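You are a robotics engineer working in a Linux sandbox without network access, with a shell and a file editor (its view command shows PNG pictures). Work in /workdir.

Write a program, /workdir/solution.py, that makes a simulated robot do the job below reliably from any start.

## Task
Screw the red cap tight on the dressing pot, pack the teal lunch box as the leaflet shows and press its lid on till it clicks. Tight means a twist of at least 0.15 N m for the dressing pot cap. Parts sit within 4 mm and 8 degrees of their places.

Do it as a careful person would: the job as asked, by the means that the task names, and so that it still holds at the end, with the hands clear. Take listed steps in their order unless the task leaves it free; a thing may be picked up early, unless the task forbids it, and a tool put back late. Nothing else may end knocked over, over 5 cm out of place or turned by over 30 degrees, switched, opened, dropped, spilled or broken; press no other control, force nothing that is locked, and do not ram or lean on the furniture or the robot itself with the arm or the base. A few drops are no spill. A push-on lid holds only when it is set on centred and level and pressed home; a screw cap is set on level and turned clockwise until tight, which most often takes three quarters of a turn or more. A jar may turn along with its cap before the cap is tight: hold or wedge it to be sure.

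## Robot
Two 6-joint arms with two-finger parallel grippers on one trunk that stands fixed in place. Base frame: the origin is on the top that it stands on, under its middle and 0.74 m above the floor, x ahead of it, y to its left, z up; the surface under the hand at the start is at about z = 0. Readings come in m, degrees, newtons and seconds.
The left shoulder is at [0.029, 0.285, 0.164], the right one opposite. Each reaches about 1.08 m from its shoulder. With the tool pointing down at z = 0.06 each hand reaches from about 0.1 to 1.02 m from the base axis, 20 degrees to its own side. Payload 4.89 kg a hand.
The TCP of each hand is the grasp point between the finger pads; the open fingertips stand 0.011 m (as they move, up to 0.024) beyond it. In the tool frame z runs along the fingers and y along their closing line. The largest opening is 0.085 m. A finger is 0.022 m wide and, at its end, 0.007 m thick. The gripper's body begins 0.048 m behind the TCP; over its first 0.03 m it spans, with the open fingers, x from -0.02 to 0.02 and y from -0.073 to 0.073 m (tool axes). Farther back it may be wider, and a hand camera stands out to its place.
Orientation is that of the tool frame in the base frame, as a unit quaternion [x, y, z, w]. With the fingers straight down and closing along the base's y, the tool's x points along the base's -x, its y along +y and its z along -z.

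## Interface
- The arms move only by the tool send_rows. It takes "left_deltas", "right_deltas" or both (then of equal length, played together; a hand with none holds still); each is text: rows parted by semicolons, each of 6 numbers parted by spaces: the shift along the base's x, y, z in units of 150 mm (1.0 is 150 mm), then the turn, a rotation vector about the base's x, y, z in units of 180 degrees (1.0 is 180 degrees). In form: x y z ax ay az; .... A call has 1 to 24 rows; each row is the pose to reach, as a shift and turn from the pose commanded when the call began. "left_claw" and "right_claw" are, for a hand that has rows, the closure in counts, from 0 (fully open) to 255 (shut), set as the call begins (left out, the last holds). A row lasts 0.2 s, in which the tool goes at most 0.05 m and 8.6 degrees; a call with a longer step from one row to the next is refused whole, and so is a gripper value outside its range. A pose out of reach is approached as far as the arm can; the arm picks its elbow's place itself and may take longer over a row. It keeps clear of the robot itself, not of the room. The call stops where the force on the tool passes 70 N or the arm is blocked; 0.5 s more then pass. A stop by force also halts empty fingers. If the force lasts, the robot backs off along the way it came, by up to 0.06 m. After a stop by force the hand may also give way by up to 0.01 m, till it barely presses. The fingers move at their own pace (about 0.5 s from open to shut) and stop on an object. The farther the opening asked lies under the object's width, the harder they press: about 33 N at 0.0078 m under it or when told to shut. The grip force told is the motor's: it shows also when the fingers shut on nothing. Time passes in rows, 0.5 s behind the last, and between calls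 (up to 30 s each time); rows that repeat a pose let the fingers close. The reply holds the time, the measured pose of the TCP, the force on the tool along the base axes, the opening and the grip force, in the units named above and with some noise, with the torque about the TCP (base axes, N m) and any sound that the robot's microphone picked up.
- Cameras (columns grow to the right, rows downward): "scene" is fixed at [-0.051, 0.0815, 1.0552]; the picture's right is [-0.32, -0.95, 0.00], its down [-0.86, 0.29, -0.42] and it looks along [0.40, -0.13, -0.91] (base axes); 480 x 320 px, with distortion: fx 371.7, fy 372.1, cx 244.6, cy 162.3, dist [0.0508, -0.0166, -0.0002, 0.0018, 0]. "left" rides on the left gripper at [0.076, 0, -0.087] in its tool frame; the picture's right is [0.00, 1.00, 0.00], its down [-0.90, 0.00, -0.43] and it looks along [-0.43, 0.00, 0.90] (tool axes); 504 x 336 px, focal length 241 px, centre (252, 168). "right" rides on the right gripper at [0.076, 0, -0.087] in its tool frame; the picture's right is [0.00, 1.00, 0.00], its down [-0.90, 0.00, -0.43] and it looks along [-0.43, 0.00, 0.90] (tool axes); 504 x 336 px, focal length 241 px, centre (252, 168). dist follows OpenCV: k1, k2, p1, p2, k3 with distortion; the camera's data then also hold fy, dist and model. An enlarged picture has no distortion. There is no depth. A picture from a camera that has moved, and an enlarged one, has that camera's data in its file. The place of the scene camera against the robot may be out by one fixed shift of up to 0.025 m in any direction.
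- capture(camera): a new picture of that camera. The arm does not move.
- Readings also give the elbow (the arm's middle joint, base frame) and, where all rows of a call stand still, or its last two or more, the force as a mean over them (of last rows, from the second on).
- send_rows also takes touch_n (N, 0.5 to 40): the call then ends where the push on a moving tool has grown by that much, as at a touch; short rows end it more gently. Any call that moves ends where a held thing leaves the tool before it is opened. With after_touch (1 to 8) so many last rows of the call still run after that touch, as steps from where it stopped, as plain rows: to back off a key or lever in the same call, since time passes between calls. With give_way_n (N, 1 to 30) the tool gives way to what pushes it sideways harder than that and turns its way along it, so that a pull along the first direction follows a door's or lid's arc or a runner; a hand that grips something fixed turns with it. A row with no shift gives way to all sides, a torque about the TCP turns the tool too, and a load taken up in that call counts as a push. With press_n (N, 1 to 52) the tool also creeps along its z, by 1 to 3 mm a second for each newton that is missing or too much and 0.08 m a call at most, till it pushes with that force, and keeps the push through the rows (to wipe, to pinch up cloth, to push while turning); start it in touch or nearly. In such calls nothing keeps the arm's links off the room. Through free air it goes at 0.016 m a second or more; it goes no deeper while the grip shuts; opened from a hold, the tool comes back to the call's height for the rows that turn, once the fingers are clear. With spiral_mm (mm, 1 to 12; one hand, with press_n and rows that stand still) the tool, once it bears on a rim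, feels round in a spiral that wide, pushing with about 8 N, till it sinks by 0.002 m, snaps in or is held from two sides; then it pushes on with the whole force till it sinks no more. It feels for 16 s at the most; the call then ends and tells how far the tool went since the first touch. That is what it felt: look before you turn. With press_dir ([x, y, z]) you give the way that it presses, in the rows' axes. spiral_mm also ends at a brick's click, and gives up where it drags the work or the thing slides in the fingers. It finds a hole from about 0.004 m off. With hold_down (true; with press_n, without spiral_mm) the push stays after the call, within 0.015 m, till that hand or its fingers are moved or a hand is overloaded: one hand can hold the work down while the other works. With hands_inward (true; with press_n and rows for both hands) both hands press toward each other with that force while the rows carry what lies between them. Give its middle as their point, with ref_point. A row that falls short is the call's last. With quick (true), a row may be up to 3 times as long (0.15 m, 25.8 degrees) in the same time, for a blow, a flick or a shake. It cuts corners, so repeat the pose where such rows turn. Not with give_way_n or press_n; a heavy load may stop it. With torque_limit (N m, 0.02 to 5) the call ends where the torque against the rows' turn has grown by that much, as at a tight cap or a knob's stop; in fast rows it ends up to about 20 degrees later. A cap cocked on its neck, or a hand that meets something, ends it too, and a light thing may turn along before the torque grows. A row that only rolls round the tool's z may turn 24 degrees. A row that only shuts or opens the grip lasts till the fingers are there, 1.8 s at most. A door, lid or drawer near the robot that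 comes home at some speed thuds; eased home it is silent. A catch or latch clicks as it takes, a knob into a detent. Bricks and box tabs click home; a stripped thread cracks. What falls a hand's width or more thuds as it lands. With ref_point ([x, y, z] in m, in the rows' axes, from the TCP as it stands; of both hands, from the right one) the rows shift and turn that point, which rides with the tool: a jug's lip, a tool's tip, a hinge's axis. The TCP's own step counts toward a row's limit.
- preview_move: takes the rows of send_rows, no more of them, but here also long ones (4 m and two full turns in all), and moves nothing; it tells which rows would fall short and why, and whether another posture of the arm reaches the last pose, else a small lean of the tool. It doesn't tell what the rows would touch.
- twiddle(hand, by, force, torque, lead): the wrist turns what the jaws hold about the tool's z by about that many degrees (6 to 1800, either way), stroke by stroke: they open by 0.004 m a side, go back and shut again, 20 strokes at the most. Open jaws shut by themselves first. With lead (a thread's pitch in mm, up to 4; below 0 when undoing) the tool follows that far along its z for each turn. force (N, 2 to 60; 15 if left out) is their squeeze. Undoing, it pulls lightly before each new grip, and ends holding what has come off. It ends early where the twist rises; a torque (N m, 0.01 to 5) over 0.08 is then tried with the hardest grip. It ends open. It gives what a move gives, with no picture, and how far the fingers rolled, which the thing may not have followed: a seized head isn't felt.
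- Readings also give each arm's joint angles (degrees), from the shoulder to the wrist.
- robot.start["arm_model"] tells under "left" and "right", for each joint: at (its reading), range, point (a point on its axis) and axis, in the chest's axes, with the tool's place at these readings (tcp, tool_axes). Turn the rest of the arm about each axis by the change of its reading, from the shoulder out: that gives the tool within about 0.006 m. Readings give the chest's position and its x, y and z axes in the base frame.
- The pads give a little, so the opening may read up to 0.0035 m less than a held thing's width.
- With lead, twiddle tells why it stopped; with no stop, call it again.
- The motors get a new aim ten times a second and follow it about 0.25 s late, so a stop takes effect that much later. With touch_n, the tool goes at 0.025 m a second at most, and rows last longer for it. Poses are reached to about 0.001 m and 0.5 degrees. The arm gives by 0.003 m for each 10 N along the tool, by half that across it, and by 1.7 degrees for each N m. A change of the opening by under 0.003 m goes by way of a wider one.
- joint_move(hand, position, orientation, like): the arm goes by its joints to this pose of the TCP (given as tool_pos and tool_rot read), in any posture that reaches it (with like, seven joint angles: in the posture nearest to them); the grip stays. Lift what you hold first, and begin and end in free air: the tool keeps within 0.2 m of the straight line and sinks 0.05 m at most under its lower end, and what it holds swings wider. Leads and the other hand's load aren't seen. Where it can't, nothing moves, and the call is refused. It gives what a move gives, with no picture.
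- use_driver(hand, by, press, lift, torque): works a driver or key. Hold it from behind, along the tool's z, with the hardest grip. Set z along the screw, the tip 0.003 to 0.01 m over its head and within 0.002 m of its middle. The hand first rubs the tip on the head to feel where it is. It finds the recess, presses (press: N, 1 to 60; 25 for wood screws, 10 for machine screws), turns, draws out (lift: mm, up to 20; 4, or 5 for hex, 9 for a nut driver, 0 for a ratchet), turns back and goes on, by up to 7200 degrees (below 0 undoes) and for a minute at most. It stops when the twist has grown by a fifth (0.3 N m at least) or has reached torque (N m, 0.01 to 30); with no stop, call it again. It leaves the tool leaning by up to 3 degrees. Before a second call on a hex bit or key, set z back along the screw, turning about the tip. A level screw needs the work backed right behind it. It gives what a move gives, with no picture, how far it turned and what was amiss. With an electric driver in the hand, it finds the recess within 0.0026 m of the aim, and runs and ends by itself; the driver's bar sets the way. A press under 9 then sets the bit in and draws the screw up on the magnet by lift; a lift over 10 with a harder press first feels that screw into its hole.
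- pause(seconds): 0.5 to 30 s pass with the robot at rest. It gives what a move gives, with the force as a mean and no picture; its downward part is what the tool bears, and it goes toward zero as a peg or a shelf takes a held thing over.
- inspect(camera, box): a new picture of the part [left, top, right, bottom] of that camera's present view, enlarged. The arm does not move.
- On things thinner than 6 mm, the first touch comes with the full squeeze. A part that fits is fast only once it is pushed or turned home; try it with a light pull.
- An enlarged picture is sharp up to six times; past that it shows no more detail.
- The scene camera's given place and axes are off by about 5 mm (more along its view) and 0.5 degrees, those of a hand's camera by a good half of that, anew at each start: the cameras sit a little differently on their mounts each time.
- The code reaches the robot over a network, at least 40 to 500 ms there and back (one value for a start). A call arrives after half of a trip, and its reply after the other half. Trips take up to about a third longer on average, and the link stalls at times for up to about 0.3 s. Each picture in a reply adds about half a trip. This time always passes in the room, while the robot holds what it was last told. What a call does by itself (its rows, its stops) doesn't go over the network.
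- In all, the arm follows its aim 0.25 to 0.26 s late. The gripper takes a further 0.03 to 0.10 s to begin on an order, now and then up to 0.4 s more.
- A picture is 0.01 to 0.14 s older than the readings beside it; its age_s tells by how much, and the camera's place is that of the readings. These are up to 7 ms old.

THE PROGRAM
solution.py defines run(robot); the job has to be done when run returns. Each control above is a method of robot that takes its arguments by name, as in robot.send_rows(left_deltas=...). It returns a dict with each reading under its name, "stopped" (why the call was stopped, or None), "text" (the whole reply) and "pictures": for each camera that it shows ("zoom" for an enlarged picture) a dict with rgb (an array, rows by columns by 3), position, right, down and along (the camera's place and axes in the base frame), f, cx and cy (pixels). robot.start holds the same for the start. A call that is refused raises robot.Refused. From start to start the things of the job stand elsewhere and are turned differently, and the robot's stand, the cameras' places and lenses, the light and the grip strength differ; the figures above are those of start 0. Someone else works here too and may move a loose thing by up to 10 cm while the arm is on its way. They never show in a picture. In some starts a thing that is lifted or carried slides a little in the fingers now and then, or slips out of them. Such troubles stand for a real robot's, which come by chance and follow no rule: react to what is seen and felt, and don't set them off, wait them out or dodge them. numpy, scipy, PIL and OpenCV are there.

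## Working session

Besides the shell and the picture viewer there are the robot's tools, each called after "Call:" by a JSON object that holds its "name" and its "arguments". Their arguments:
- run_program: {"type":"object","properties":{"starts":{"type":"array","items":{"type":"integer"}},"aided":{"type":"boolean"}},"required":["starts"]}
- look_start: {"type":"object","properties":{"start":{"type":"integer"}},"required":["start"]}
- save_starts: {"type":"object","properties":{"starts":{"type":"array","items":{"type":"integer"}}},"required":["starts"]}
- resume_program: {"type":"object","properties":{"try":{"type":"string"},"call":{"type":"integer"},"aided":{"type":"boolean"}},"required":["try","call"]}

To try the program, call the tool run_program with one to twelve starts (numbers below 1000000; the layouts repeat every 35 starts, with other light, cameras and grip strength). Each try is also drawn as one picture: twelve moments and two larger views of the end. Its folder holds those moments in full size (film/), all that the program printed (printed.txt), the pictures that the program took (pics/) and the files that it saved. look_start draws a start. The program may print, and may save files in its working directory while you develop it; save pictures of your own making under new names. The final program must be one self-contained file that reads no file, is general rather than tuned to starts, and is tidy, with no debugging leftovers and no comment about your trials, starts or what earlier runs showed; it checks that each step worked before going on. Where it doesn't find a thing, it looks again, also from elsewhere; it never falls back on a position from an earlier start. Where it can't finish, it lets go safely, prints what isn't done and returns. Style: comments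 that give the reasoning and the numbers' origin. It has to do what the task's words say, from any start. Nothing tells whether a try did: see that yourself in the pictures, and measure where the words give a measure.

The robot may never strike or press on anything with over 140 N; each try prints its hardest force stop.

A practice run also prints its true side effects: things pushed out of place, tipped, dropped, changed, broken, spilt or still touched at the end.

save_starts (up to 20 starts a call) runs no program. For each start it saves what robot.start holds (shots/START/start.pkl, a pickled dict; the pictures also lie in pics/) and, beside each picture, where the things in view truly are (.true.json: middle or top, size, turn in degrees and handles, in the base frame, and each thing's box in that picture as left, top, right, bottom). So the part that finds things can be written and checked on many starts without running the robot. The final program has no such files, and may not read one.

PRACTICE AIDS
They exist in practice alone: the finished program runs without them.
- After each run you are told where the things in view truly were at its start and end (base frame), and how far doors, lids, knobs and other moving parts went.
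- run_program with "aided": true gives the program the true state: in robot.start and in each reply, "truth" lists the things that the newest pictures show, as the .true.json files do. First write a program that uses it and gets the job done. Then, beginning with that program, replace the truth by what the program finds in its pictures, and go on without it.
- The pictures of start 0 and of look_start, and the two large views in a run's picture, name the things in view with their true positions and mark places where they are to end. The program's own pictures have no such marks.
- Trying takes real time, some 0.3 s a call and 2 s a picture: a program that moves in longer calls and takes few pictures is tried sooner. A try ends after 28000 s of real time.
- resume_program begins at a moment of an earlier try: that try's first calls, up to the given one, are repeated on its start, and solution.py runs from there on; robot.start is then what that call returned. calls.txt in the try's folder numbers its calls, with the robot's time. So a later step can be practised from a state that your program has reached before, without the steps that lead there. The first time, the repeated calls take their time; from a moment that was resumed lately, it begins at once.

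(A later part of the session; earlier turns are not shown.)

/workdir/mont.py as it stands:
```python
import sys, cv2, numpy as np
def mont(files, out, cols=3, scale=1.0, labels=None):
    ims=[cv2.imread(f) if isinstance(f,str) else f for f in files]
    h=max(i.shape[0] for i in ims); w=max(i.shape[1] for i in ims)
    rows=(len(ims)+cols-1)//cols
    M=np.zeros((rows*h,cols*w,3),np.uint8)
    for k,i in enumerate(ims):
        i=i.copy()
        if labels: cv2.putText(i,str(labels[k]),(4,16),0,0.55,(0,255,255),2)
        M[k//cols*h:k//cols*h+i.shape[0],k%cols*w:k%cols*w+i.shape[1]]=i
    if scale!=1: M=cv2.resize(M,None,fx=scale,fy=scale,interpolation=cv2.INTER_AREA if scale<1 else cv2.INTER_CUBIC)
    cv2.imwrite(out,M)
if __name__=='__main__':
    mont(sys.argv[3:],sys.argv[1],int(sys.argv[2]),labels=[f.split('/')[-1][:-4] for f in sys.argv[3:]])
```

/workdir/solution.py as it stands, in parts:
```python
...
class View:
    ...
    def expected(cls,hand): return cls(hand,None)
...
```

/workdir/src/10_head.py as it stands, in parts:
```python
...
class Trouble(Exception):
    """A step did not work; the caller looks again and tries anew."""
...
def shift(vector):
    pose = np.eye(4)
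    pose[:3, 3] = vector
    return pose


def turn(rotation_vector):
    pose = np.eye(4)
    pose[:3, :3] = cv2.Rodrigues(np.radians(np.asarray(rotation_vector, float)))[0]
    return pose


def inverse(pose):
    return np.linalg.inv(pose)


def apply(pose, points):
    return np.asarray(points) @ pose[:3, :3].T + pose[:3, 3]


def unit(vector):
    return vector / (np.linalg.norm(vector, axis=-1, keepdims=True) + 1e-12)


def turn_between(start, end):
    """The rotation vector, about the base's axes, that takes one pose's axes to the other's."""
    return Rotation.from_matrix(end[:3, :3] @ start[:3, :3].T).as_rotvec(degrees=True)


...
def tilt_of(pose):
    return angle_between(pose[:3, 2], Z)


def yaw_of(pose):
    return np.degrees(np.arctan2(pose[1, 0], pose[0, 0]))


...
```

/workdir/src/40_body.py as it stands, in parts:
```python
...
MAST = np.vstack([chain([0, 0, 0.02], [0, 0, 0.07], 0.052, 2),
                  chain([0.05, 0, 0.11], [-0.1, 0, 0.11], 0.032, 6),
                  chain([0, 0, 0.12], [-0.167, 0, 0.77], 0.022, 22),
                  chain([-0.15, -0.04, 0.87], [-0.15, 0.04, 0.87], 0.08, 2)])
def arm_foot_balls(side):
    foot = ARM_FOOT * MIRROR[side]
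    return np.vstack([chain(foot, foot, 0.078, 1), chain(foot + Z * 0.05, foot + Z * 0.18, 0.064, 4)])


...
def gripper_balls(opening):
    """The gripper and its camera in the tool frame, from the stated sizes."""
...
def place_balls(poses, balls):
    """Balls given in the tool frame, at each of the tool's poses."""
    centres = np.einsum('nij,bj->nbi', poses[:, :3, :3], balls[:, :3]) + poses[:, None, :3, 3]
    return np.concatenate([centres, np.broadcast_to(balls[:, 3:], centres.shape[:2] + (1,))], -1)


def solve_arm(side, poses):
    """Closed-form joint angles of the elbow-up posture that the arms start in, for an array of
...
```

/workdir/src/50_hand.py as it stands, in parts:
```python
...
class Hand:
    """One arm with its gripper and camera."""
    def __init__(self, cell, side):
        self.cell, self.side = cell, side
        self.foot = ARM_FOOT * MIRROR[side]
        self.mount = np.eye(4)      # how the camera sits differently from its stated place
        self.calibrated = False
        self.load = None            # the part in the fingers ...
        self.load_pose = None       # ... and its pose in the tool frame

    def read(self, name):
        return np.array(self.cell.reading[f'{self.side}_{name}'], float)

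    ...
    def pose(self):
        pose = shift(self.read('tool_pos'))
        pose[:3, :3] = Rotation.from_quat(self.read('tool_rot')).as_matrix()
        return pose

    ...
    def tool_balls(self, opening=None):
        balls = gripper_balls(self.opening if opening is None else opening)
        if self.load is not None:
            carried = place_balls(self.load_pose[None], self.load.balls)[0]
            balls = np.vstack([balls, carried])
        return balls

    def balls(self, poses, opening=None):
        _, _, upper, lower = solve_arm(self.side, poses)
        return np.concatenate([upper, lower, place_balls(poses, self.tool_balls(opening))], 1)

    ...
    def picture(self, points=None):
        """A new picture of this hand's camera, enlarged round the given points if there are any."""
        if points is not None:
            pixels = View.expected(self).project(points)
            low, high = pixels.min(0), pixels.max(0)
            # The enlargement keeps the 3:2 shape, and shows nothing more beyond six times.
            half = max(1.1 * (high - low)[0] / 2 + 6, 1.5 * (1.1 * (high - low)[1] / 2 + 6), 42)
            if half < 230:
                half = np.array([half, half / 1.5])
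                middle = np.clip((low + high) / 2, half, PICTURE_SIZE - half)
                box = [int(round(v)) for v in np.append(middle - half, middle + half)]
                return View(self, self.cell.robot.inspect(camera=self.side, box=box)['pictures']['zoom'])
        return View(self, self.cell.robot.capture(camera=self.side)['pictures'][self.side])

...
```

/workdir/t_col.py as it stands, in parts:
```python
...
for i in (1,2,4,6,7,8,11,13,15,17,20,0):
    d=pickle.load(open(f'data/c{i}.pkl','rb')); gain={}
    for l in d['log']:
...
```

View /workdir/v/a.png

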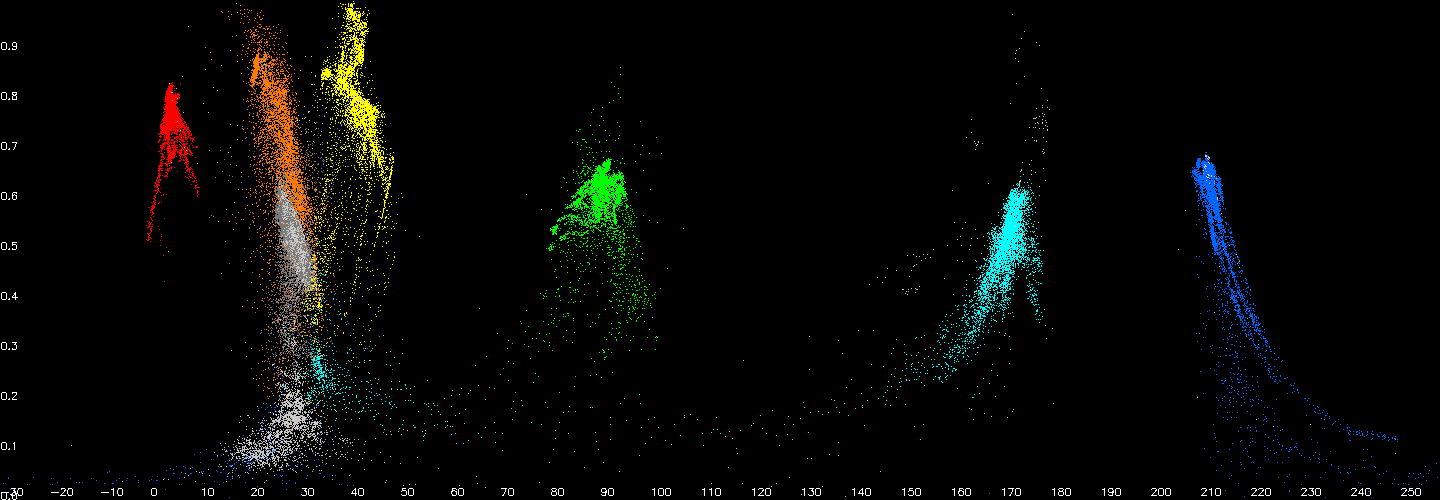

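```bash
cd /workdir && cat > src/20_parts.py <<'E'
# ---------------------------------------------------------------------------------------------
# The parts.  Each has its origin in the middle of its underside, z up and x along its length.
# The sizes were measured in calibrated pictures from many sides.

def rounded_block(length, width, bottom, top, corner, bevel=0.001, middle=0.0):
    """Points on a block with round corners and edges; a cylinder if the corners meet."""
    points = []
    steps = 13 if 2 * corner > 0.9 * width else 5
    for quarter, (sx, sy) in enumerate(((1, 1), (-1, 1), (-1, -1), (1, -1))):
        for around, up in itertools.product(np.radians(np.linspace(0, 90, steps) + 90 * quarter),
                                            np.radians([0, 45, 90])):
            radius, rise = corner - bevel + bevel * np.cos(up), bevel * (np.sin(up) - 1)
            x = middle + sx * (length / 2 - corner) + radius * np.cos(around)
            y = sy * (width / 2 - corner) + radius * np.sin(around)
            points += [[x, y, top + rise], [x, y, bottom - rise]]
    return np.array(points)


def cylinder(diameter, bottom, top, bevel=0.001):
    return rounded_block(diameter, diameter, bottom, top, diameter / 2, bevel)


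class Part:
    """A rigid thing as the cameras see it.

    pieces: (colour, points) of convex pieces whose outline shows against other colours.
    ridges: (start, end) of the tops of thin walls, which show as bright lines.
    turns: in how many turns about z it looks the same; 0 for a round thing.
    """

    def __init__(self, name, size, colour, pieces=(), ridges=(), turns=2):
        self.name, self.size, self.colour = name, np.array(size), colour
        self.pieces, self.ridges, self.turns = list(pieces), np.array(ridges, float), turns
        self.middle = Z * self.size[2] / 2
        self.corners = np.array(list(itertools.product((-0.5, 0.5), (-0.5, 0.5), (0, 1)))) * self.size
        self.hull = np.vstack([points for _, points in self.pieces]) if self.pieces else self.corners
        radius = min(self.size.min() / 2, 0.02)
        axes = [np.linspace(-half, half, int(np.ceil(half / 0.012)) + 1) for half in self.size / 2 - radius]
        self.balls = np.array([[*(centre + self.middle), radius] for centre in np.array(list(itertools.product(*axes)))])


WALL = 0.003
BOX = Part('lunch box', (0.200, 0.135, 0.066), 'teal',
           [('teal', rounded_block(0.2003, 0.1353, 0.004, 0.066, 0.006))], turns=1)
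# The tops of the long divider and the two cross dividers tell the box's ends apart.
BOX_DIVIDERS = Part('dividers', BOX.size, 'teal', ridges=[[[-0.09, 0.03725, 0.054], [0.09, 0.03725, 0.054]],
                                                          [[0.0345, -0.055, 0.036], [0.0345, 0.03, 0.036]],
                                                          [[0.04, -0.0145, 0.036], [0.09, -0.0145, 0.036]]])
ICE = Part('ice brick', (0.110, 0.055, 0.016), 'blue', [('blue', rounded_block(0.110, 0.055, 0, 0.016, 0.004, 0.003))])
# Cream hardly shows against the white board, so the salad tub is measured by its rim and divider.
SALAD = Part('salad tub', (0.127, 0.097, 0.040), 'salad',
             ridges=[[[-0.056, s * 0.047, 0.040], [0.056, s * 0.047, 0.040]] for s in (-1, 1)]
             + [[[x, -0.041, 0.040], [x, 0.041, 0.040]] for x in (-0.062, 0, 0.062)])
POT = Part('dressing pot', (0.042, 0.042, 0.056), 'yellow',
           [('yellow', cylinder(0.042, 0, 0.046)), ('yellow', cylinder(0.037, 0.040, 0.056))], turns=0)
CAP = Part('cap', (0.044, 0.044, 0.014), 'red', [('red', cylinder(0.044, 0, 0.014))], turns=0)
CAP_SEAT = 0.044        # height of the tight cap's lower edge on the pot
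CAPPED_POT = Part('capped dressing pot', (0.044, 0.044, CAP_SEAT + 0.014), 'red',
                  [('yellow', cylinder(0.042, 0, CAP_SEAT)), ('red', cylinder(0.044, CAP_SEAT, CAP_SEAT + 0.014))],
                  turns=0)
CHICKPEAS = Part('chickpea tub', (0.058, 0.046, 0.056), 'orange',
                 [('orange', rounded_block(0.058, 0.046, 0, 0.056, 0.005))])
FORK = Part('fork', (0.145, 0.022, 0.008), 'green',
            [('green', rounded_block(0.100, 0.012, 0, 0.008, 0.002, middle=-0.0225)),
             ('green', rounded_block(0.047, 0.022, 0, 0.006, 0.002, middle=0.049))], turns=1)
LID_TOP = 0.014
LID = Part('lid', (0.208, 0.142, 0.036), 'teal',
           [('teal', rounded_block(0.208, 0.142, 0, LID_TOP, 0.008, 0.002)),
            ('handle', rounded_block(0.060, 0.014, LID_TOP, 0.036, 0.002, 0.002))])


E
cat > src/30_vision.py <<'E'
# ---------------------------------------------------------------------------------------------
# Seeing

PICTURE_SIZE = np.array([504, 336])
FOCAL_LENGTH = 240.9
# The stated place of a hand camera in the tool frame; its axes are right, down and along.
CAMERA = np.array([[0, -0.9027, -0.4303, 0.076], [1, 0, 0, 0], [0, -0.4303, 0.9027, -0.087], [0, 0, 0, 1]])
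# A line of sight 12 degrees above the picture's middle passes well clear of the fingers.
SIGHT = CAMERA[:3, :3] @ [0, -np.sin(np.radians(12)), np.cos(np.radians(12))]

# Each camera's colour cast is taken out by bringing the table's wood to this mix of red, green
# and blue.  Wood then has a hue of about 33 degrees and a saturation under 0.55.
WOOD = np.array([1.23, 1.0, 0.71], np.float32)
# colour: (hue, half the spread of hues, least saturation)
COLOURS = {'teal': (175, 28, 0.26), 'blue': (216, 14, 0.42), 'green': (98, 28, 0.33),
           'red': (358, 14, 0.42), 'yellow': (50, 10, 0.55), 'orange': (22, 10, 0.61)}


def ramp(values, middle, width):
    return np.clip((values - middle) / width + 0.5, 0, 1)


def colour_share(rgb, colour):
    """From 0 to 1: how surely each pixel has the colour."""
    if colour == 'handle':
        return 1 - colour_share(rgb, 'teal')
    hue, saturation, value = np.moveaxis(cv2.cvtColor(rgb, cv2.COLOR_RGB2HSV), -1, 0)
    if colour == 'wood':
        return ramp(12 - np.abs(hue - 32), 0, 4) * ramp(saturation, 0.27, 0.06) * ramp(-saturation, -0.62, 0.06)
    middle, spread, least = COLOURS[colour]
    return (ramp(spread - np.abs((hue - middle + 180) % 360 - 180), 0, 5)
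            * ramp(saturation, least, 0.14) * ramp(value, 16, 12))


def wood_balance(rgb):
    """Gains for a camera, from a picture whose middle shows mostly table."""
    rgb = rgb[:, 110:-110].astype(np.float32)
    hue, saturation, value = np.moveaxis(cv2.cvtColor(rgb, cv2.COLOR_RGB2HSV), -1, 0)
    wood = rgb[(hue > 10) & (hue < 60) & (saturation > 0.25) & (value > 50) & (value < 250)]
    if len(wood) < 1000:
        raise Trouble('the table is not in view')
    return WOOD / np.median(wood / wood[:, 1:2], axis=0)


class View:
    """A picture of a hand camera, with the camera's pose and the robot's links that were in the way."""

    def __init__(self, hand, picture=None):
        self.hand = hand
        self.stated = hand.pose @ CAMERA
        self.focal, self.centre = FOCAL_LENGTH, PICTURE_SIZE / 2
        if picture is None:
            return
        # The picture's axes have more digits than the tool's reading, but its position is a
        # millimetre or two off, while the tool's is true.
        self.stated[:3, :3] = np.array([picture['right'], picture['down'], picture['along']]).T
        self.stated[:3, 3] = hand.pose[:3, 3] - (self.stated @ inverse(CAMERA))[:3, :3] @ -CAMERA[:3, 3]
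        self.focal, self.centre = picture['f'], np.array([picture['cx'], picture['cy']]) - 0.5
        if hand.gains is None:
            hand.gains = wood_balance(picture['rgb'])
        self.rgb = cv2.GaussianBlur(picture['rgb'].astype(np.float32), (0, 0), 0.6) * hand.gains
        links = np.vstack([MAST] + [arm_foot_balls(h.side) for h in (hand, hand.other)]
                          + [h.balls(h.pose[None], bare=True)[0] for h in (hand, hand.other)])
        self.links = links[np.linalg.norm(links[:, :3] - self.stated[:3, 3], axis=1) > links[:, 3] + 0.02]

    @property
    def camera(self):
        return self.stated @ self.hand.mount

    def project(self, points):
        local = apply(inverse(self.camera), points)
        return local[..., :2] / np.maximum(local[..., 2:], 1e-3) * self.focal + self.centre

    def pixel_size(self, points):
        return apply(inverse(self.camera), points)[..., 2] / self.focal

    def shows(self, points, border=3):
        """Whether points lie in the picture and not behind a part of the robot."""
        pixels = self.project(points)
        inside = ((pixels > border) & (pixels < PICTURE_SIZE - 1 - border)).all(-1)
        rays, links = points[inside] - self.camera[:3, 3], self.links[:, :3] - self.camera[:3, 3]
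        length = np.linalg.norm(rays, axis=1, keepdims=True)
        along = np.clip((rays / length) @ links.T, 0, length)
        squares = (links ** 2).sum(1) - 2 * along * ((rays / length) @ links.T) + along ** 2
        inside[inside] = (squares > (self.links[:, 3] + 0.0015) ** 2).all(1)
        return inside

    def sample(self, pixels, image=None):
        pixels = pixels.astype(np.float32)
        return cv2.remap(self.rgb if image is None else image, pixels[..., 0], pixels[..., 1],
                         cv2.INTER_LINEAR, borderMode=cv2.BORDER_REPLICATE)


def outline_points(view, part, pose):
    """For each piece: its colour, points on its outline (part frame) and the outward directions."""
    hulls = []
    for _, points in part.pieces:
        pixels = view.project(apply(pose, points))
        order = cv2.convexHull(pixels.astype(np.float32), returnPoints=False)[:, 0]
        hulls.append((points[order], pixels[order]))
    for (colour, _), (points, pixels) in zip(part.pieces, hulls):
        sides = np.roll(pixels, -1, 0) - pixels
        ends = np.append(0, np.cumsum(np.linalg.norm(sides, axis=1)))
        spots = np.linspace(0, ends[-1], int(np.clip(ends[-1] / 4, 16, 120)), endpoint=False)
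        side = np.searchsorted(ends, spots, side='right') - 1
        share = ((spots - ends[side]) / np.diff(ends)[side])[:, None]
        spots = points[side] * (1 - share) + np.roll(points, -1, 0)[side] * share
        outward = unit(sides[side][:, ::-1] * [1, -1])
        keep = np.ones(len(spots), bool)
        for (other_colour, _), (_, other) in zip(part.pieces, hulls):
            if other is not pixels and colour != 'handle' and other_colour != 'handle':
                keep &= [cv2.pointPolygonTest(other.astype(np.float32), tuple(pixel), True) < -1
                         for pixel in view.project(apply(pose, spots))]
        yield colour, spots[keep], outward[keep]


def find_steps(view, colour, pixels, outward, reach):
    """Along each outward line, where the colour ends: (offset in pixels, whether it was found)."""
    offsets = np.arange(-np.ceil(reach) - 4, np.ceil(reach) + 4.1, 0.5)
    lines = view.sample(pixels[:, None] + offsets[:, None] * outward[:, None])
    total = np.cumsum(colour_share(lines, colour), axis=1)
    step = (2 * total[:, 8:-8] - total[:, :-16] - total[:, 16:]) / 8
    best = (step * (1 - 0.3 * (offsets[8:-8] / (reach + 1)) ** 2)).argmax(1)
    rows = np.arange(len(best))
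    # The edge lies where the blur has mixed the colours of its two sides half and half.
    window = lines[rows[:, None], best[:, None] + np.arange(2, 16)]
    inner, outer = window[:, :2].mean(1, keepdims=True), window[:, -2:].mean(1, keepdims=True)
    mix = ((window - outer) * (inner - outer)).sum(2) / (((inner - outer) ** 2).sum(2) + 1e-6)
    return offsets[best + 2] - 0.25 + 0.5 * np.clip(mix, 0, 1).sum(1), step[rows, best] > 0.4


def find_ridges(view, pixels, across, half_width, reach):
    """Along each line, the middle of a bright stripe: (offset in pixels, its contrast)."""
    fine = 4        # samples in half a stripe
    step = np.maximum(half_width, 0.9)[:, None] / fine
    count = int(np.ceil(reach / np.median(step))) + 1
    offsets = np.arange(-count - 2 * fine, count + 2 * fine + 1) * step
    lines = np.mean([view.sample(pixels[:, None] + offsets[..., None] * across[:, None]
                                 + slide * across[:, None, ::-1] * [1, -1]) for slide in (-2, 0, 2)], axis=0)
    light = np.log(lines[..., 1] + 2 * lines[..., 2] + 30)
    stripe = np.concatenate([-np.ones(fine), [0], np.ones(2 * fine - 1) * 2 * fine / (2 * fine - 1), [0], -np.ones(fine)])[1:-1]
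    stripe -= stripe.mean()
    contrast = ndimage.correlate1d(light, stripe / stripe.clip(0).sum(), axis=1)[:, 2 * fine:-2 * fine]
    best = (contrast * (1 - 0.4 * np.linspace(-1, 1, 2 * count + 1) ** 2))[:, 1:-1].argmax(1) + 1
    before, peak, after = (contrast[np.arange(len(best)), best + k] for k in (-1, 0, 1))
    between = np.clip((after - before) / (4 * peak - 2 * before - 2 * after + 1e-9), -1, 1)
    return (best - count + between) * step[:, 0], peak


def find_edges(view, part, pose, reach):
    """Match the part's outline and ridges to the picture, within reach of where they should be.

    Returns the matched points (part frame), for each the plane through the camera on which the
    picture puts it (camera frame, scaled to give distances in pixels), and how many were tried."""
    lines = list(outline_points(view, part, pose))
    if len(part.ridges):
        points, across = [], []
        for start, end in part.ridges:
            count = int(np.linalg.norm(end - start) / 0.004)
            points.append(np.linspace(start, end, count))
            along = np.diff(view.project(apply(pose, [start, end])), axis=0)
            across.append(np.repeat(unit(along[:, ::-1] * [1, -1]), count, axis=0))
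        lines.append((None, np.vstack(points), np.vstack(across)))
    matched, planes, tried = [np.zeros((0, 3))], [np.zeros((0, 3))], 0
    for colour, points, directions in lines:
        shown = view.shows(apply(pose, points))
        if not shown.any():
            continue
        points, directions = points[shown], directions[shown]
        pixels, size = view.project(apply(pose, points)), view.pixel_size(apply(pose, points))
        pixel_reach = np.clip(reach / np.median(size), 2, 60)
        if colour is None:
            offsets, contrast = find_ridges(view, pixels, directions, WALL / 2 / size, pixel_reach)
            found = contrast > 0.06
        else:
            offsets, found = find_steps(view, colour, pixels, directions, pixel_reach)
        edge = ((pixels - view.centre) * directions).sum(1) + offsets
        matched.append(points[found])
        planes.append((np.column_stack([directions, -edge / view.focal]) / size[:, None])[found])
        tried += len(points)
    return np.vstack(matched), np.vstack(planes), tried


def nudge(six):
    """A small move: a shift, then a rotation vector in radians."""
    return shift(six[:3]) @ turn(np.degrees(six[3:]))


def spreads(x, y, z, about_x, about_y, about_z):
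    return np.append([x, y, z], np.radians([about_x, about_y, about_z]))


# How far a fit may be expected to move a part from the first guess.
FREE = spreads(0.03, 0.03, 0.02, 15, 15, 20)
ON_THE_TABLE = spreads(0.03, 0.03, 1e-5, 0.002, 0.002, 20)
MOUNT = spreads(0.004, 0.004, 0.004, 0.4, 0.4, 0.4)
FAR_REACH = (0.016, 0.012, 0.007, 0.004, 0.002, 0.0012)
NEAR_REACH = (0.006, 0.003, 0.0015, 0.0012)


class Fit:
    """The pose at which a part best matches some views, by robust least squares.

    spread tells how far it may differ from the guess, about the anchor (the part's middle if left
    out).  With a hand given, the place of that hand's camera is solved for too.  shares tells for
    each view what share of the edges in sight were found where the pose puts them."""

    def __init__(self, part, views, guess, spread=FREE, reaches=FAR_REACH, anchor=None, hand=None):
        anchor = guess @ shift(part.middle) if anchor is None else anchor
        stiffness = 1 / np.append(spread, MOUNT) ** 2
        moved = np.zeros(12)
        self.part, self.pose = part, guess
        for reach in reaches:
            edges = [find_edges(view, part, self.pose, reach) for view in views]
            for _ in range(4):
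                normal, pull = np.diag(stiffness), -stiffness * moved
                for view, (points, planes, _) in zip(views, edges):
                    slopes, misses = self.misses(view, points, planes, anchor @ shift(moved[:3]))
                    slopes[:, 6:] *= view.hand is hand
                    tolerance = max(0.6, 0.25 * reach / view.pixel_size(self.pose[:3, 3]))
                    # Neighbouring edge points share their errors, so each counts as good to a pixel.
                    weighted = slopes / (1 + (misses / tolerance) ** 2)[:, None] ** 1.5
                    normal, pull = normal + weighted.T @ slopes, pull - weighted.T @ misses
                change = np.linalg.solve(normal, pull)
                pivot = anchor @ shift(moved[:3])
                self.pose = pivot @ nudge(change[:6]) @ inverse(pivot) @ self.pose
                moved += change
                if hand is not None:
                    hand.mount = hand.mount @ nudge(change[6:])
        self.doubt = np.sqrt(np.diag(np.linalg.inv(normal)))[:6]
        self.hits = np.array([(np.abs(self.misses(view, points, planes, anchor)[1])
                               < max(1.0, 0.0008 / view.pixel_size(self.pose[:3, 3]))).sum()
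                              for view, (points, planes, _) in zip(views, edges)])
        self.tried = np.array([tried for _, _, tried in edges])
        self.shares = self.hits / np.maximum(self.tried, 20)
        self.share = self.hits.sum() / max(self.tried.sum(), 20)

    def misses(self, view, points, planes, pivot):
        """By how many pixels each point misses its edge, and how that changes with the unknowns."""
        world = apply(self.pose, points)
        in_camera, in_pivot = apply(inverse(view.camera), world), apply(inverse(pivot), world)
        normals = planes @ view.camera[:3, :3].T @ pivot[:3, :3]
        slopes = np.hstack([normals, np.cross(in_pivot, normals), -planes, -np.cross(in_camera, planes)])
        return slopes, (planes * in_camera).sum(1)


E
python3 - <<'E'
s=open('/workdir/src/50_hand.py').read()
s=s.replace("        self.calibrated = False\n","        self.gains = None           # the camera's colour balance\n")
s=s.replace("""    def balls(self, poses, opening=None):
        _, _, upper, lower = solve_arm(self.side, poses)
        return np.concatenate([upper, lower, place_balls(poses, self.tool_balls(opening))], 1)""","""    def balls(self, poses, bare=False):
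        _, _, upper, lower = solve_arm(self.side, poses)
        tool = gripper_balls(self.opening) if bare else self.tool_balls()
        return np.concatenate([upper, lower, place_balls(poses, tool)], 1)""")
s=s.replace("View.expected(self)","View(self)")
open('/workdir/src/50_hand.py','w').write(s)
E
cat > off.py <<'E'
import glob,pickle,sys,time
exec(''.join(open(f).read() for f in sorted(glob.glob('/workdir/src/*.py'))))
from mont import mont
NAMES={'teal lunch box':BOX,'ice brick':ICE,'salad tub':SALAD,'chickpea tub':CHICKPEAS,'dressing pot':POT,'lunch fork':FORK,'dressing pot cap':CAP,'lunch box lid':LID}
class FakeCell: pass
def setpose(c,side,T,op):
    c.reading[side+'_tool_pos']=T[:3,3]; c.reading[side+'_tool_rot']=Rotation.from_matrix(T[:3,:3]).as_quat(); c.reading[side+'_opening']=op
def load(f):
    d=pickle.load(open(f,'rb')); c=FakeCell(); c.reading={}; c.hands={s:Hand(c,s) for s in('left','right')}
    for l in d['log']:
        h=c.hands[l['hand']]; setpose(c,h.side,l['pose'],l['opening']); setpose(c,h.other.side,l['other'],l.get('other_opening',0.085)); l['view']=View(h,l['pic'])
        if 'mount' in l: h.mount=l['mount']
    return c,d['log'],d.get('truth')
def tpose(t):
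    p=NAMES[t['name']]; T=shift(t['centre'])@turn(Z*t['yaw'])
    if t['tilt']>60: T=T@turn(X*90)
    return T@shift(-p.middle)
def draw(v,part,pose,reach=0.0012,up=1):
    im=np.clip(v.rgb[:,:,::-1],0,255).astype(np.uint8).copy()
    if up>1: im=cv2.resize(im,None,fx=up,fy=up,interpolation=cv2.INTER_CUBIC)
    def dot(p,c): cv2.circle(im,(int(((p[0]+.5)*up-.5)*16),int(((p[1]+.5)*up-.5)*16)),14,c,-1,cv2.LINE_AA,4)
    al=[p for _,p,_ in outline_points(v,part,pose)]+[np.linspace(a,b,20) for a,b in part.ridges]
    P=apply(pose,np.vstack(al))
    for p,s in zip(v.project(P).clip(-1e3,2e3),v.shows(P)): dot(p,(255,0,255) if s else (255,255,255))
    pts,pl,_=find_edges(v,part,pose,reach)
    if len(pts):
        m=(pl*apply(inverse(v.camera),apply(pose,pts))).sum(1)
        for p,e in zip(v.project(apply(pose,pts)),m): dot(p,(0,0,0) if abs(e)<max(1,0.0008/v.pixel_size(pose[:3,3])) else (0,0,255))
    return im
STARTS=(0,1,2,4,6,7,8,11,13,15,17,20)
E
cat > t_fit.py <<'E'
exec(open('off.py').read())
ims=[];lab=[];out={}
for i in STARTS:
    c,L,tr=load(f'data/c{i}.pkl'); s=f'{i:2d}'
    for h in c.hands.values():
        ls=[l for l in L if l['name']=='cal' and l['hand']==h.side]
        f=Fit(BOX,[l['view'] for l in ls],tpose(ls[0]['truth']),ON_THE_TABLE,FAR_REACH,hand=h)
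        s+=f" | {h.side[0]} {np.round((f.pose[:2,3]-ls[0]['truth']['centre'][:2])*1000,1)} {yaw_of(f.pose):.2f} m{np.round(h.mount[:3,3]*1000,1)} {turn_between(np.eye(4),h.mount).round(2)} {f.share:.2f}"
    print(s)
    for n,p in NAMES.items():
        ls=[l for l in L if l['name']==n]
        if len(ls)<2: continue
        t=ls[-1]['truth']; g=tpose(t)
        gs=[g] if t['tilt']<60 else [g@shift(p.middle)@turn(Y*a)@shift(-p.middle) for a in range(0,360,45)]
        f=max((Fit(p,[l['view'] for l in ls],g) for g in gs),key=lambda f:f.share)
        out.setdefault(n,[]).append((i,np.round((apply(f.pose,p.middle)-t['centre'])*1000,1),round(tilt_of(f.pose)-t['tilt'],1),round(yaw_of(f.pose)-t['yaw'],1) if p.turns else 0,round(f.share,2)))
        for l in ls: l['fit']=f.pose
        if n==sys.argv[1]: ims.append(draw(ls[0]['view'],p,f.pose)); lab.append(i)
    for l in L: l['mount']=c.hands[l['hand']].mount; del l['view']
    pickle.dump(dict(log=L,truth=tr),open(f'data/f{i}.pkl','wb'))
for n,o in out.items():
    E=np.array([[*e,a,b,s] for _,e,a,b,s in o]); print(n,'mean',np.median(E,0).round(2),'mad',np.median(abs(E-np.median(E,0)),0).round(2),'bad',[(i,*e,a,b,s) for i,e,a,b,s in o if abs(e).max()>1.5 or abs(a)>2 or abs(b)>2].__repr__().replace('np.float64',''))
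mont(ims,'v/a.png',4,0.8,labels=lab)
E
time python3 t_fit.py "salad tub"
```

```text
 0 | l [-0.4 -0.9] -93.92 m[  1.8   3.  -12.9] [-0.   -0.41 -0.19] 0.70 | r [-0.4  1.5] -93.94 m[-0.5 -0.9 -0.1] [-0.54  0.27  0.23] 0.71
 1 | l [-0.7 -0.5] -174.18 m[-0.5  0.6 -8. ] [ 0.1   0.02 -0.08] 0.67 | r [-0.6  0. ] -173.84 m[-3.5  1.6 -5.8] [-0.19  0.27  0.23] 0.76
 2 | l [-0.8 -0.7] -87.28 m[ 1.1  0.9 -1.6] [-0.09 -0.33 -0.23] 0.74 | r [-1.1  0.6] -86.67 m[ 2.7 -2.4 -3.6] [-0.25  0.01 -0.22] 0.73
 4 | l [-1.  -0.7] -8.70 m[-1.   1.2 -0.7] [ 0.05 -0.07 -0.12] 0.61 | r [-1.2 -0.7] -8.93 m[-1.9  1.5 -1.5] [0.13 0.46 0.49] 0.65
 6 | l [ 0.5 -0.4] -87.29 m[ 1.9 -1.2 -1.4] [-0.2   0.02  0.05] 0.88 | r [0.6 0.6] -87.36 m[ 1.5  0.4 -3.7] [-0.01  0.14  0.02] 0.73
 7 | l [-0.3  0.6] -87.03 m[-3.4 -3.8 -7.8] [-0.34  0.37  0.37] 0.69 | r [-0.2  1.9] -86.15 m[ 1.5 -0.7  2.7] [-0.17  0.29 -0.08] 0.71
 8 | l [0.7 0.1] -179.29 m[-0.8 -0.5 -0.8] [ 0.44 -0.03  0.23] 0.63 | r [0.1 0.2] -178.97 m[-2.5 -1.3 -1.1] [-0.02  0.32  0.15] 0.73
11 | l [ 0.4 -0.7] 58.45 m[ 0.1  3.9 -5.1] [-0.06  0.13  0.12] 0.63 | r [0.7 0.2] 58.38 m[ 0.4 -3.4 -1.6] [-0.11  0.13  0.13] 0.66
13 | l [-0.6 -0.5] -87.93 m[-5.3 -3.6 -3.2] [-0.43  0.19 -0.01] 0.72 | r [-0.   1.3] -87.99 m[ 2.4 -3.6 -9.5] [-0.04  0.53  0.16] 0.70
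15 | l [ 0.6 -1. ] -2.62 m[-1.6 -1.1 -5.2] [-0.24  0.03 -0.02] 0.67 | r [ 0.7 -0.5] -2.30 m[-3.6  0.8 -2.2] [ 0.02  0.21 -0.05] 0.76
17 | l [-0.2  0.2] 131.11 m[-1.5 -0.3  2.2] [-0.27 -0.02 -0.06] 0.76 | r [0.  0.3] 131.13 m[-3.6  0.1 -2.6] [-0.4  -0.08  0.05] 0.76
20 | l [ 0.5 -1. ] 87.19 m[-1.   0.5 -3.2] [-0.32 -0.09 -0.2 ] 0.78 | r [-0.2  0.8] 87.15 m[-2.  -1.7  1.7] [-0.22  0.26  0.15] 0.75
ice brick mean [-0.15 -0.9   0.4   1.9   0.25  0.84] mad [0.45 0.6  2.35 1.   0.15 0.04] bad [(1, (1.7), (-1.3), (4.0), (12.8), (0.4), (0.68)), (2, (-0.6), (0.4), (3.3), (7.7), (-0.4), (0.86)), (4, (-1.5), (-1.1), (-1.9), (1.1), (0.3), (0.81)), (6, (0.3), (-1.6), (-2.8), (-0.4), (-0.3), (0.88)), (13, (-1.1), (-1.6), (-2.0), (1.4), (0.4), (0.87)), (15, (-0.2), (-1.3), (2.8), (5.5), (-0.1), (0.81)), (17, (-0.1), (0.8), (0.3), (2.4), (0.4), (0.93)), (20, (0.8), (-0.7), (1.7), (2.2), (0.2), (0.58))]
salad tub mean [ 0.45 -0.35  0.9   0.8   0.    0.84] mad [0.3  0.6  0.4  0.5  0.25 0.1 ] bad [(1, (0.7), (-0.4), (1.6), (0.1), (-0.0), (0.91)), (7, (-1.5), (-2.8), (1.3), (0.2), (-0.6), (0.67)), (11, (1.4), (-0.7), (2.0), (0.7), (0.2), (0.97)), (13, (0.4), (-1.9), (-0.1), (1.1), (0.1), (0.78))]
chickpea tub mean [ 0.05 -0.25 -1.6   3.75 -0.05  0.6 ] mad [0.6  1.85 0.85 1.9  1.   0.04] bad [(0, (0.6), (2.2), (-2.1), (-5.5), (-1.0), (0.59)), (1, (-0.2), (3.3), (-3.3), (-2.6), (2.1), (0.6)), (2, (0.8), (0.8), (-1.7), (5.6), (-0.3), (0.65)), (4, (0.2), (0.1), (1.0), (5.0), (1.0), (0.61)), (6, (1.6), (-0.3), (-1.0), (5.7), (-0.1), (0.6)), (7, (-0.5), (-0.2), (1.8), (-1.3), (0.7), (0.47)), (8, (-0.8), (-2.5), (-2.0), (3.4), (-1.3), (0.69)), (11, (-0.6), (-2.7), (-3.1), (4.5), (0.0), (0.66)), (13, (1.6), (-2.0), (-0.4), (8.8), (2.0), (0.46)), (15, (0.0), (-2.2), (-1.5), (2.7), (-0.8), (0.62)), (17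, (-2.9), (1.9), (-2.7), (-3.7), (2.4), (0.57)), (20, (0.1), (-1.3), (-1.1), (4.1), (-1.1), (0.73))]
dressing pot mean [ 0.2  -0.1  -0.1   0.5   0.    0.78] mad [0.3  0.6  0.4  0.4  0.   0.12] bad [(0, (0.5), (0.1), (0.9), (-2.1), 0, (0.64)), (1, (0.7), (1.6), (-0.5), (0.3), 0, (0.82)), (4, (1.5), (-0.8), (-0.3), (9.7), 0, (0.41)), (8, (-0.1), (-1.1), (-3.2), (1.7), 0, (0.57))]
lunch fork mean [-0.4  -0.55  0.15  5.15  0.05  0.8 ] mad [0.2  0.4  1.45 2.9  0.4  0.09] bad [(0, (-0.6), (-1.1), (1.6), (2.4), (0.5), (0.58)), (1, (-0.2), (-0.4), (1.6), (2.9), (-0.5), (0.88)), (2, (-0.7), (-0.5), (-1.5), (8.5), (-0.5), (0.89)), (4, (-0.8), (-0.6), (-1.6), (20.7), (0.4), (0.76)), (6, (-0.5), (-0.0), (-1.0), (2.4), (0.1), (0.91)), (7, (0.9), (-2.5), (-1.7), (2.9), (0.2), (0.68)), (8, (-0.0), (-0.6), (0.8), (2.1), (-0.6), (0.85)), (11, (0.7), (-0.6), (2.5), (6.4), (0.0), (0.7)), (13, (-0.3), (-3.7), (-6.2), (10.8), (0.4), (0.77)), (15, (-0.6), (-0.3), (-0.3), (13.8), (0.0), (0.92)), (17, (-0.3), (0.6), (0.6), (11.5), (0.6), (0.79)), (20, (-0.6), (1.0), (0.9), (3.9), (-0.4), (0.8))]
dressing pot cap mean [ 0.4   0.1  -0.5   1.    0.    0.84] mad [0.2 0.2 0.4 0.7 0.  0.1] bad [(1, (1.2), (-0.6), (-0.8), (8.9), 0, (0.7)), (4, (-0.8), (0.9), (0.5), (4.0), 0, (0.77)), (13, (0.4), (0.1), (-0.9), (-2.9), 0, (0.85)), (15, (-0.6), (-1.4), (3.5), (17.7), 0, (0.74))]
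lunch box lid mean [ 0.3  -0.4  -0.6   0.45  0.2   0.84] mad [0.45 0.35 0.5  0.2  0.15 0.04] bad [(13, (1.3), (-0.6), (-1.7), (1.6), (-0.1), (0.88))]
real	0m20.522s
user	0m19.842s
sys	0m0.725s
```

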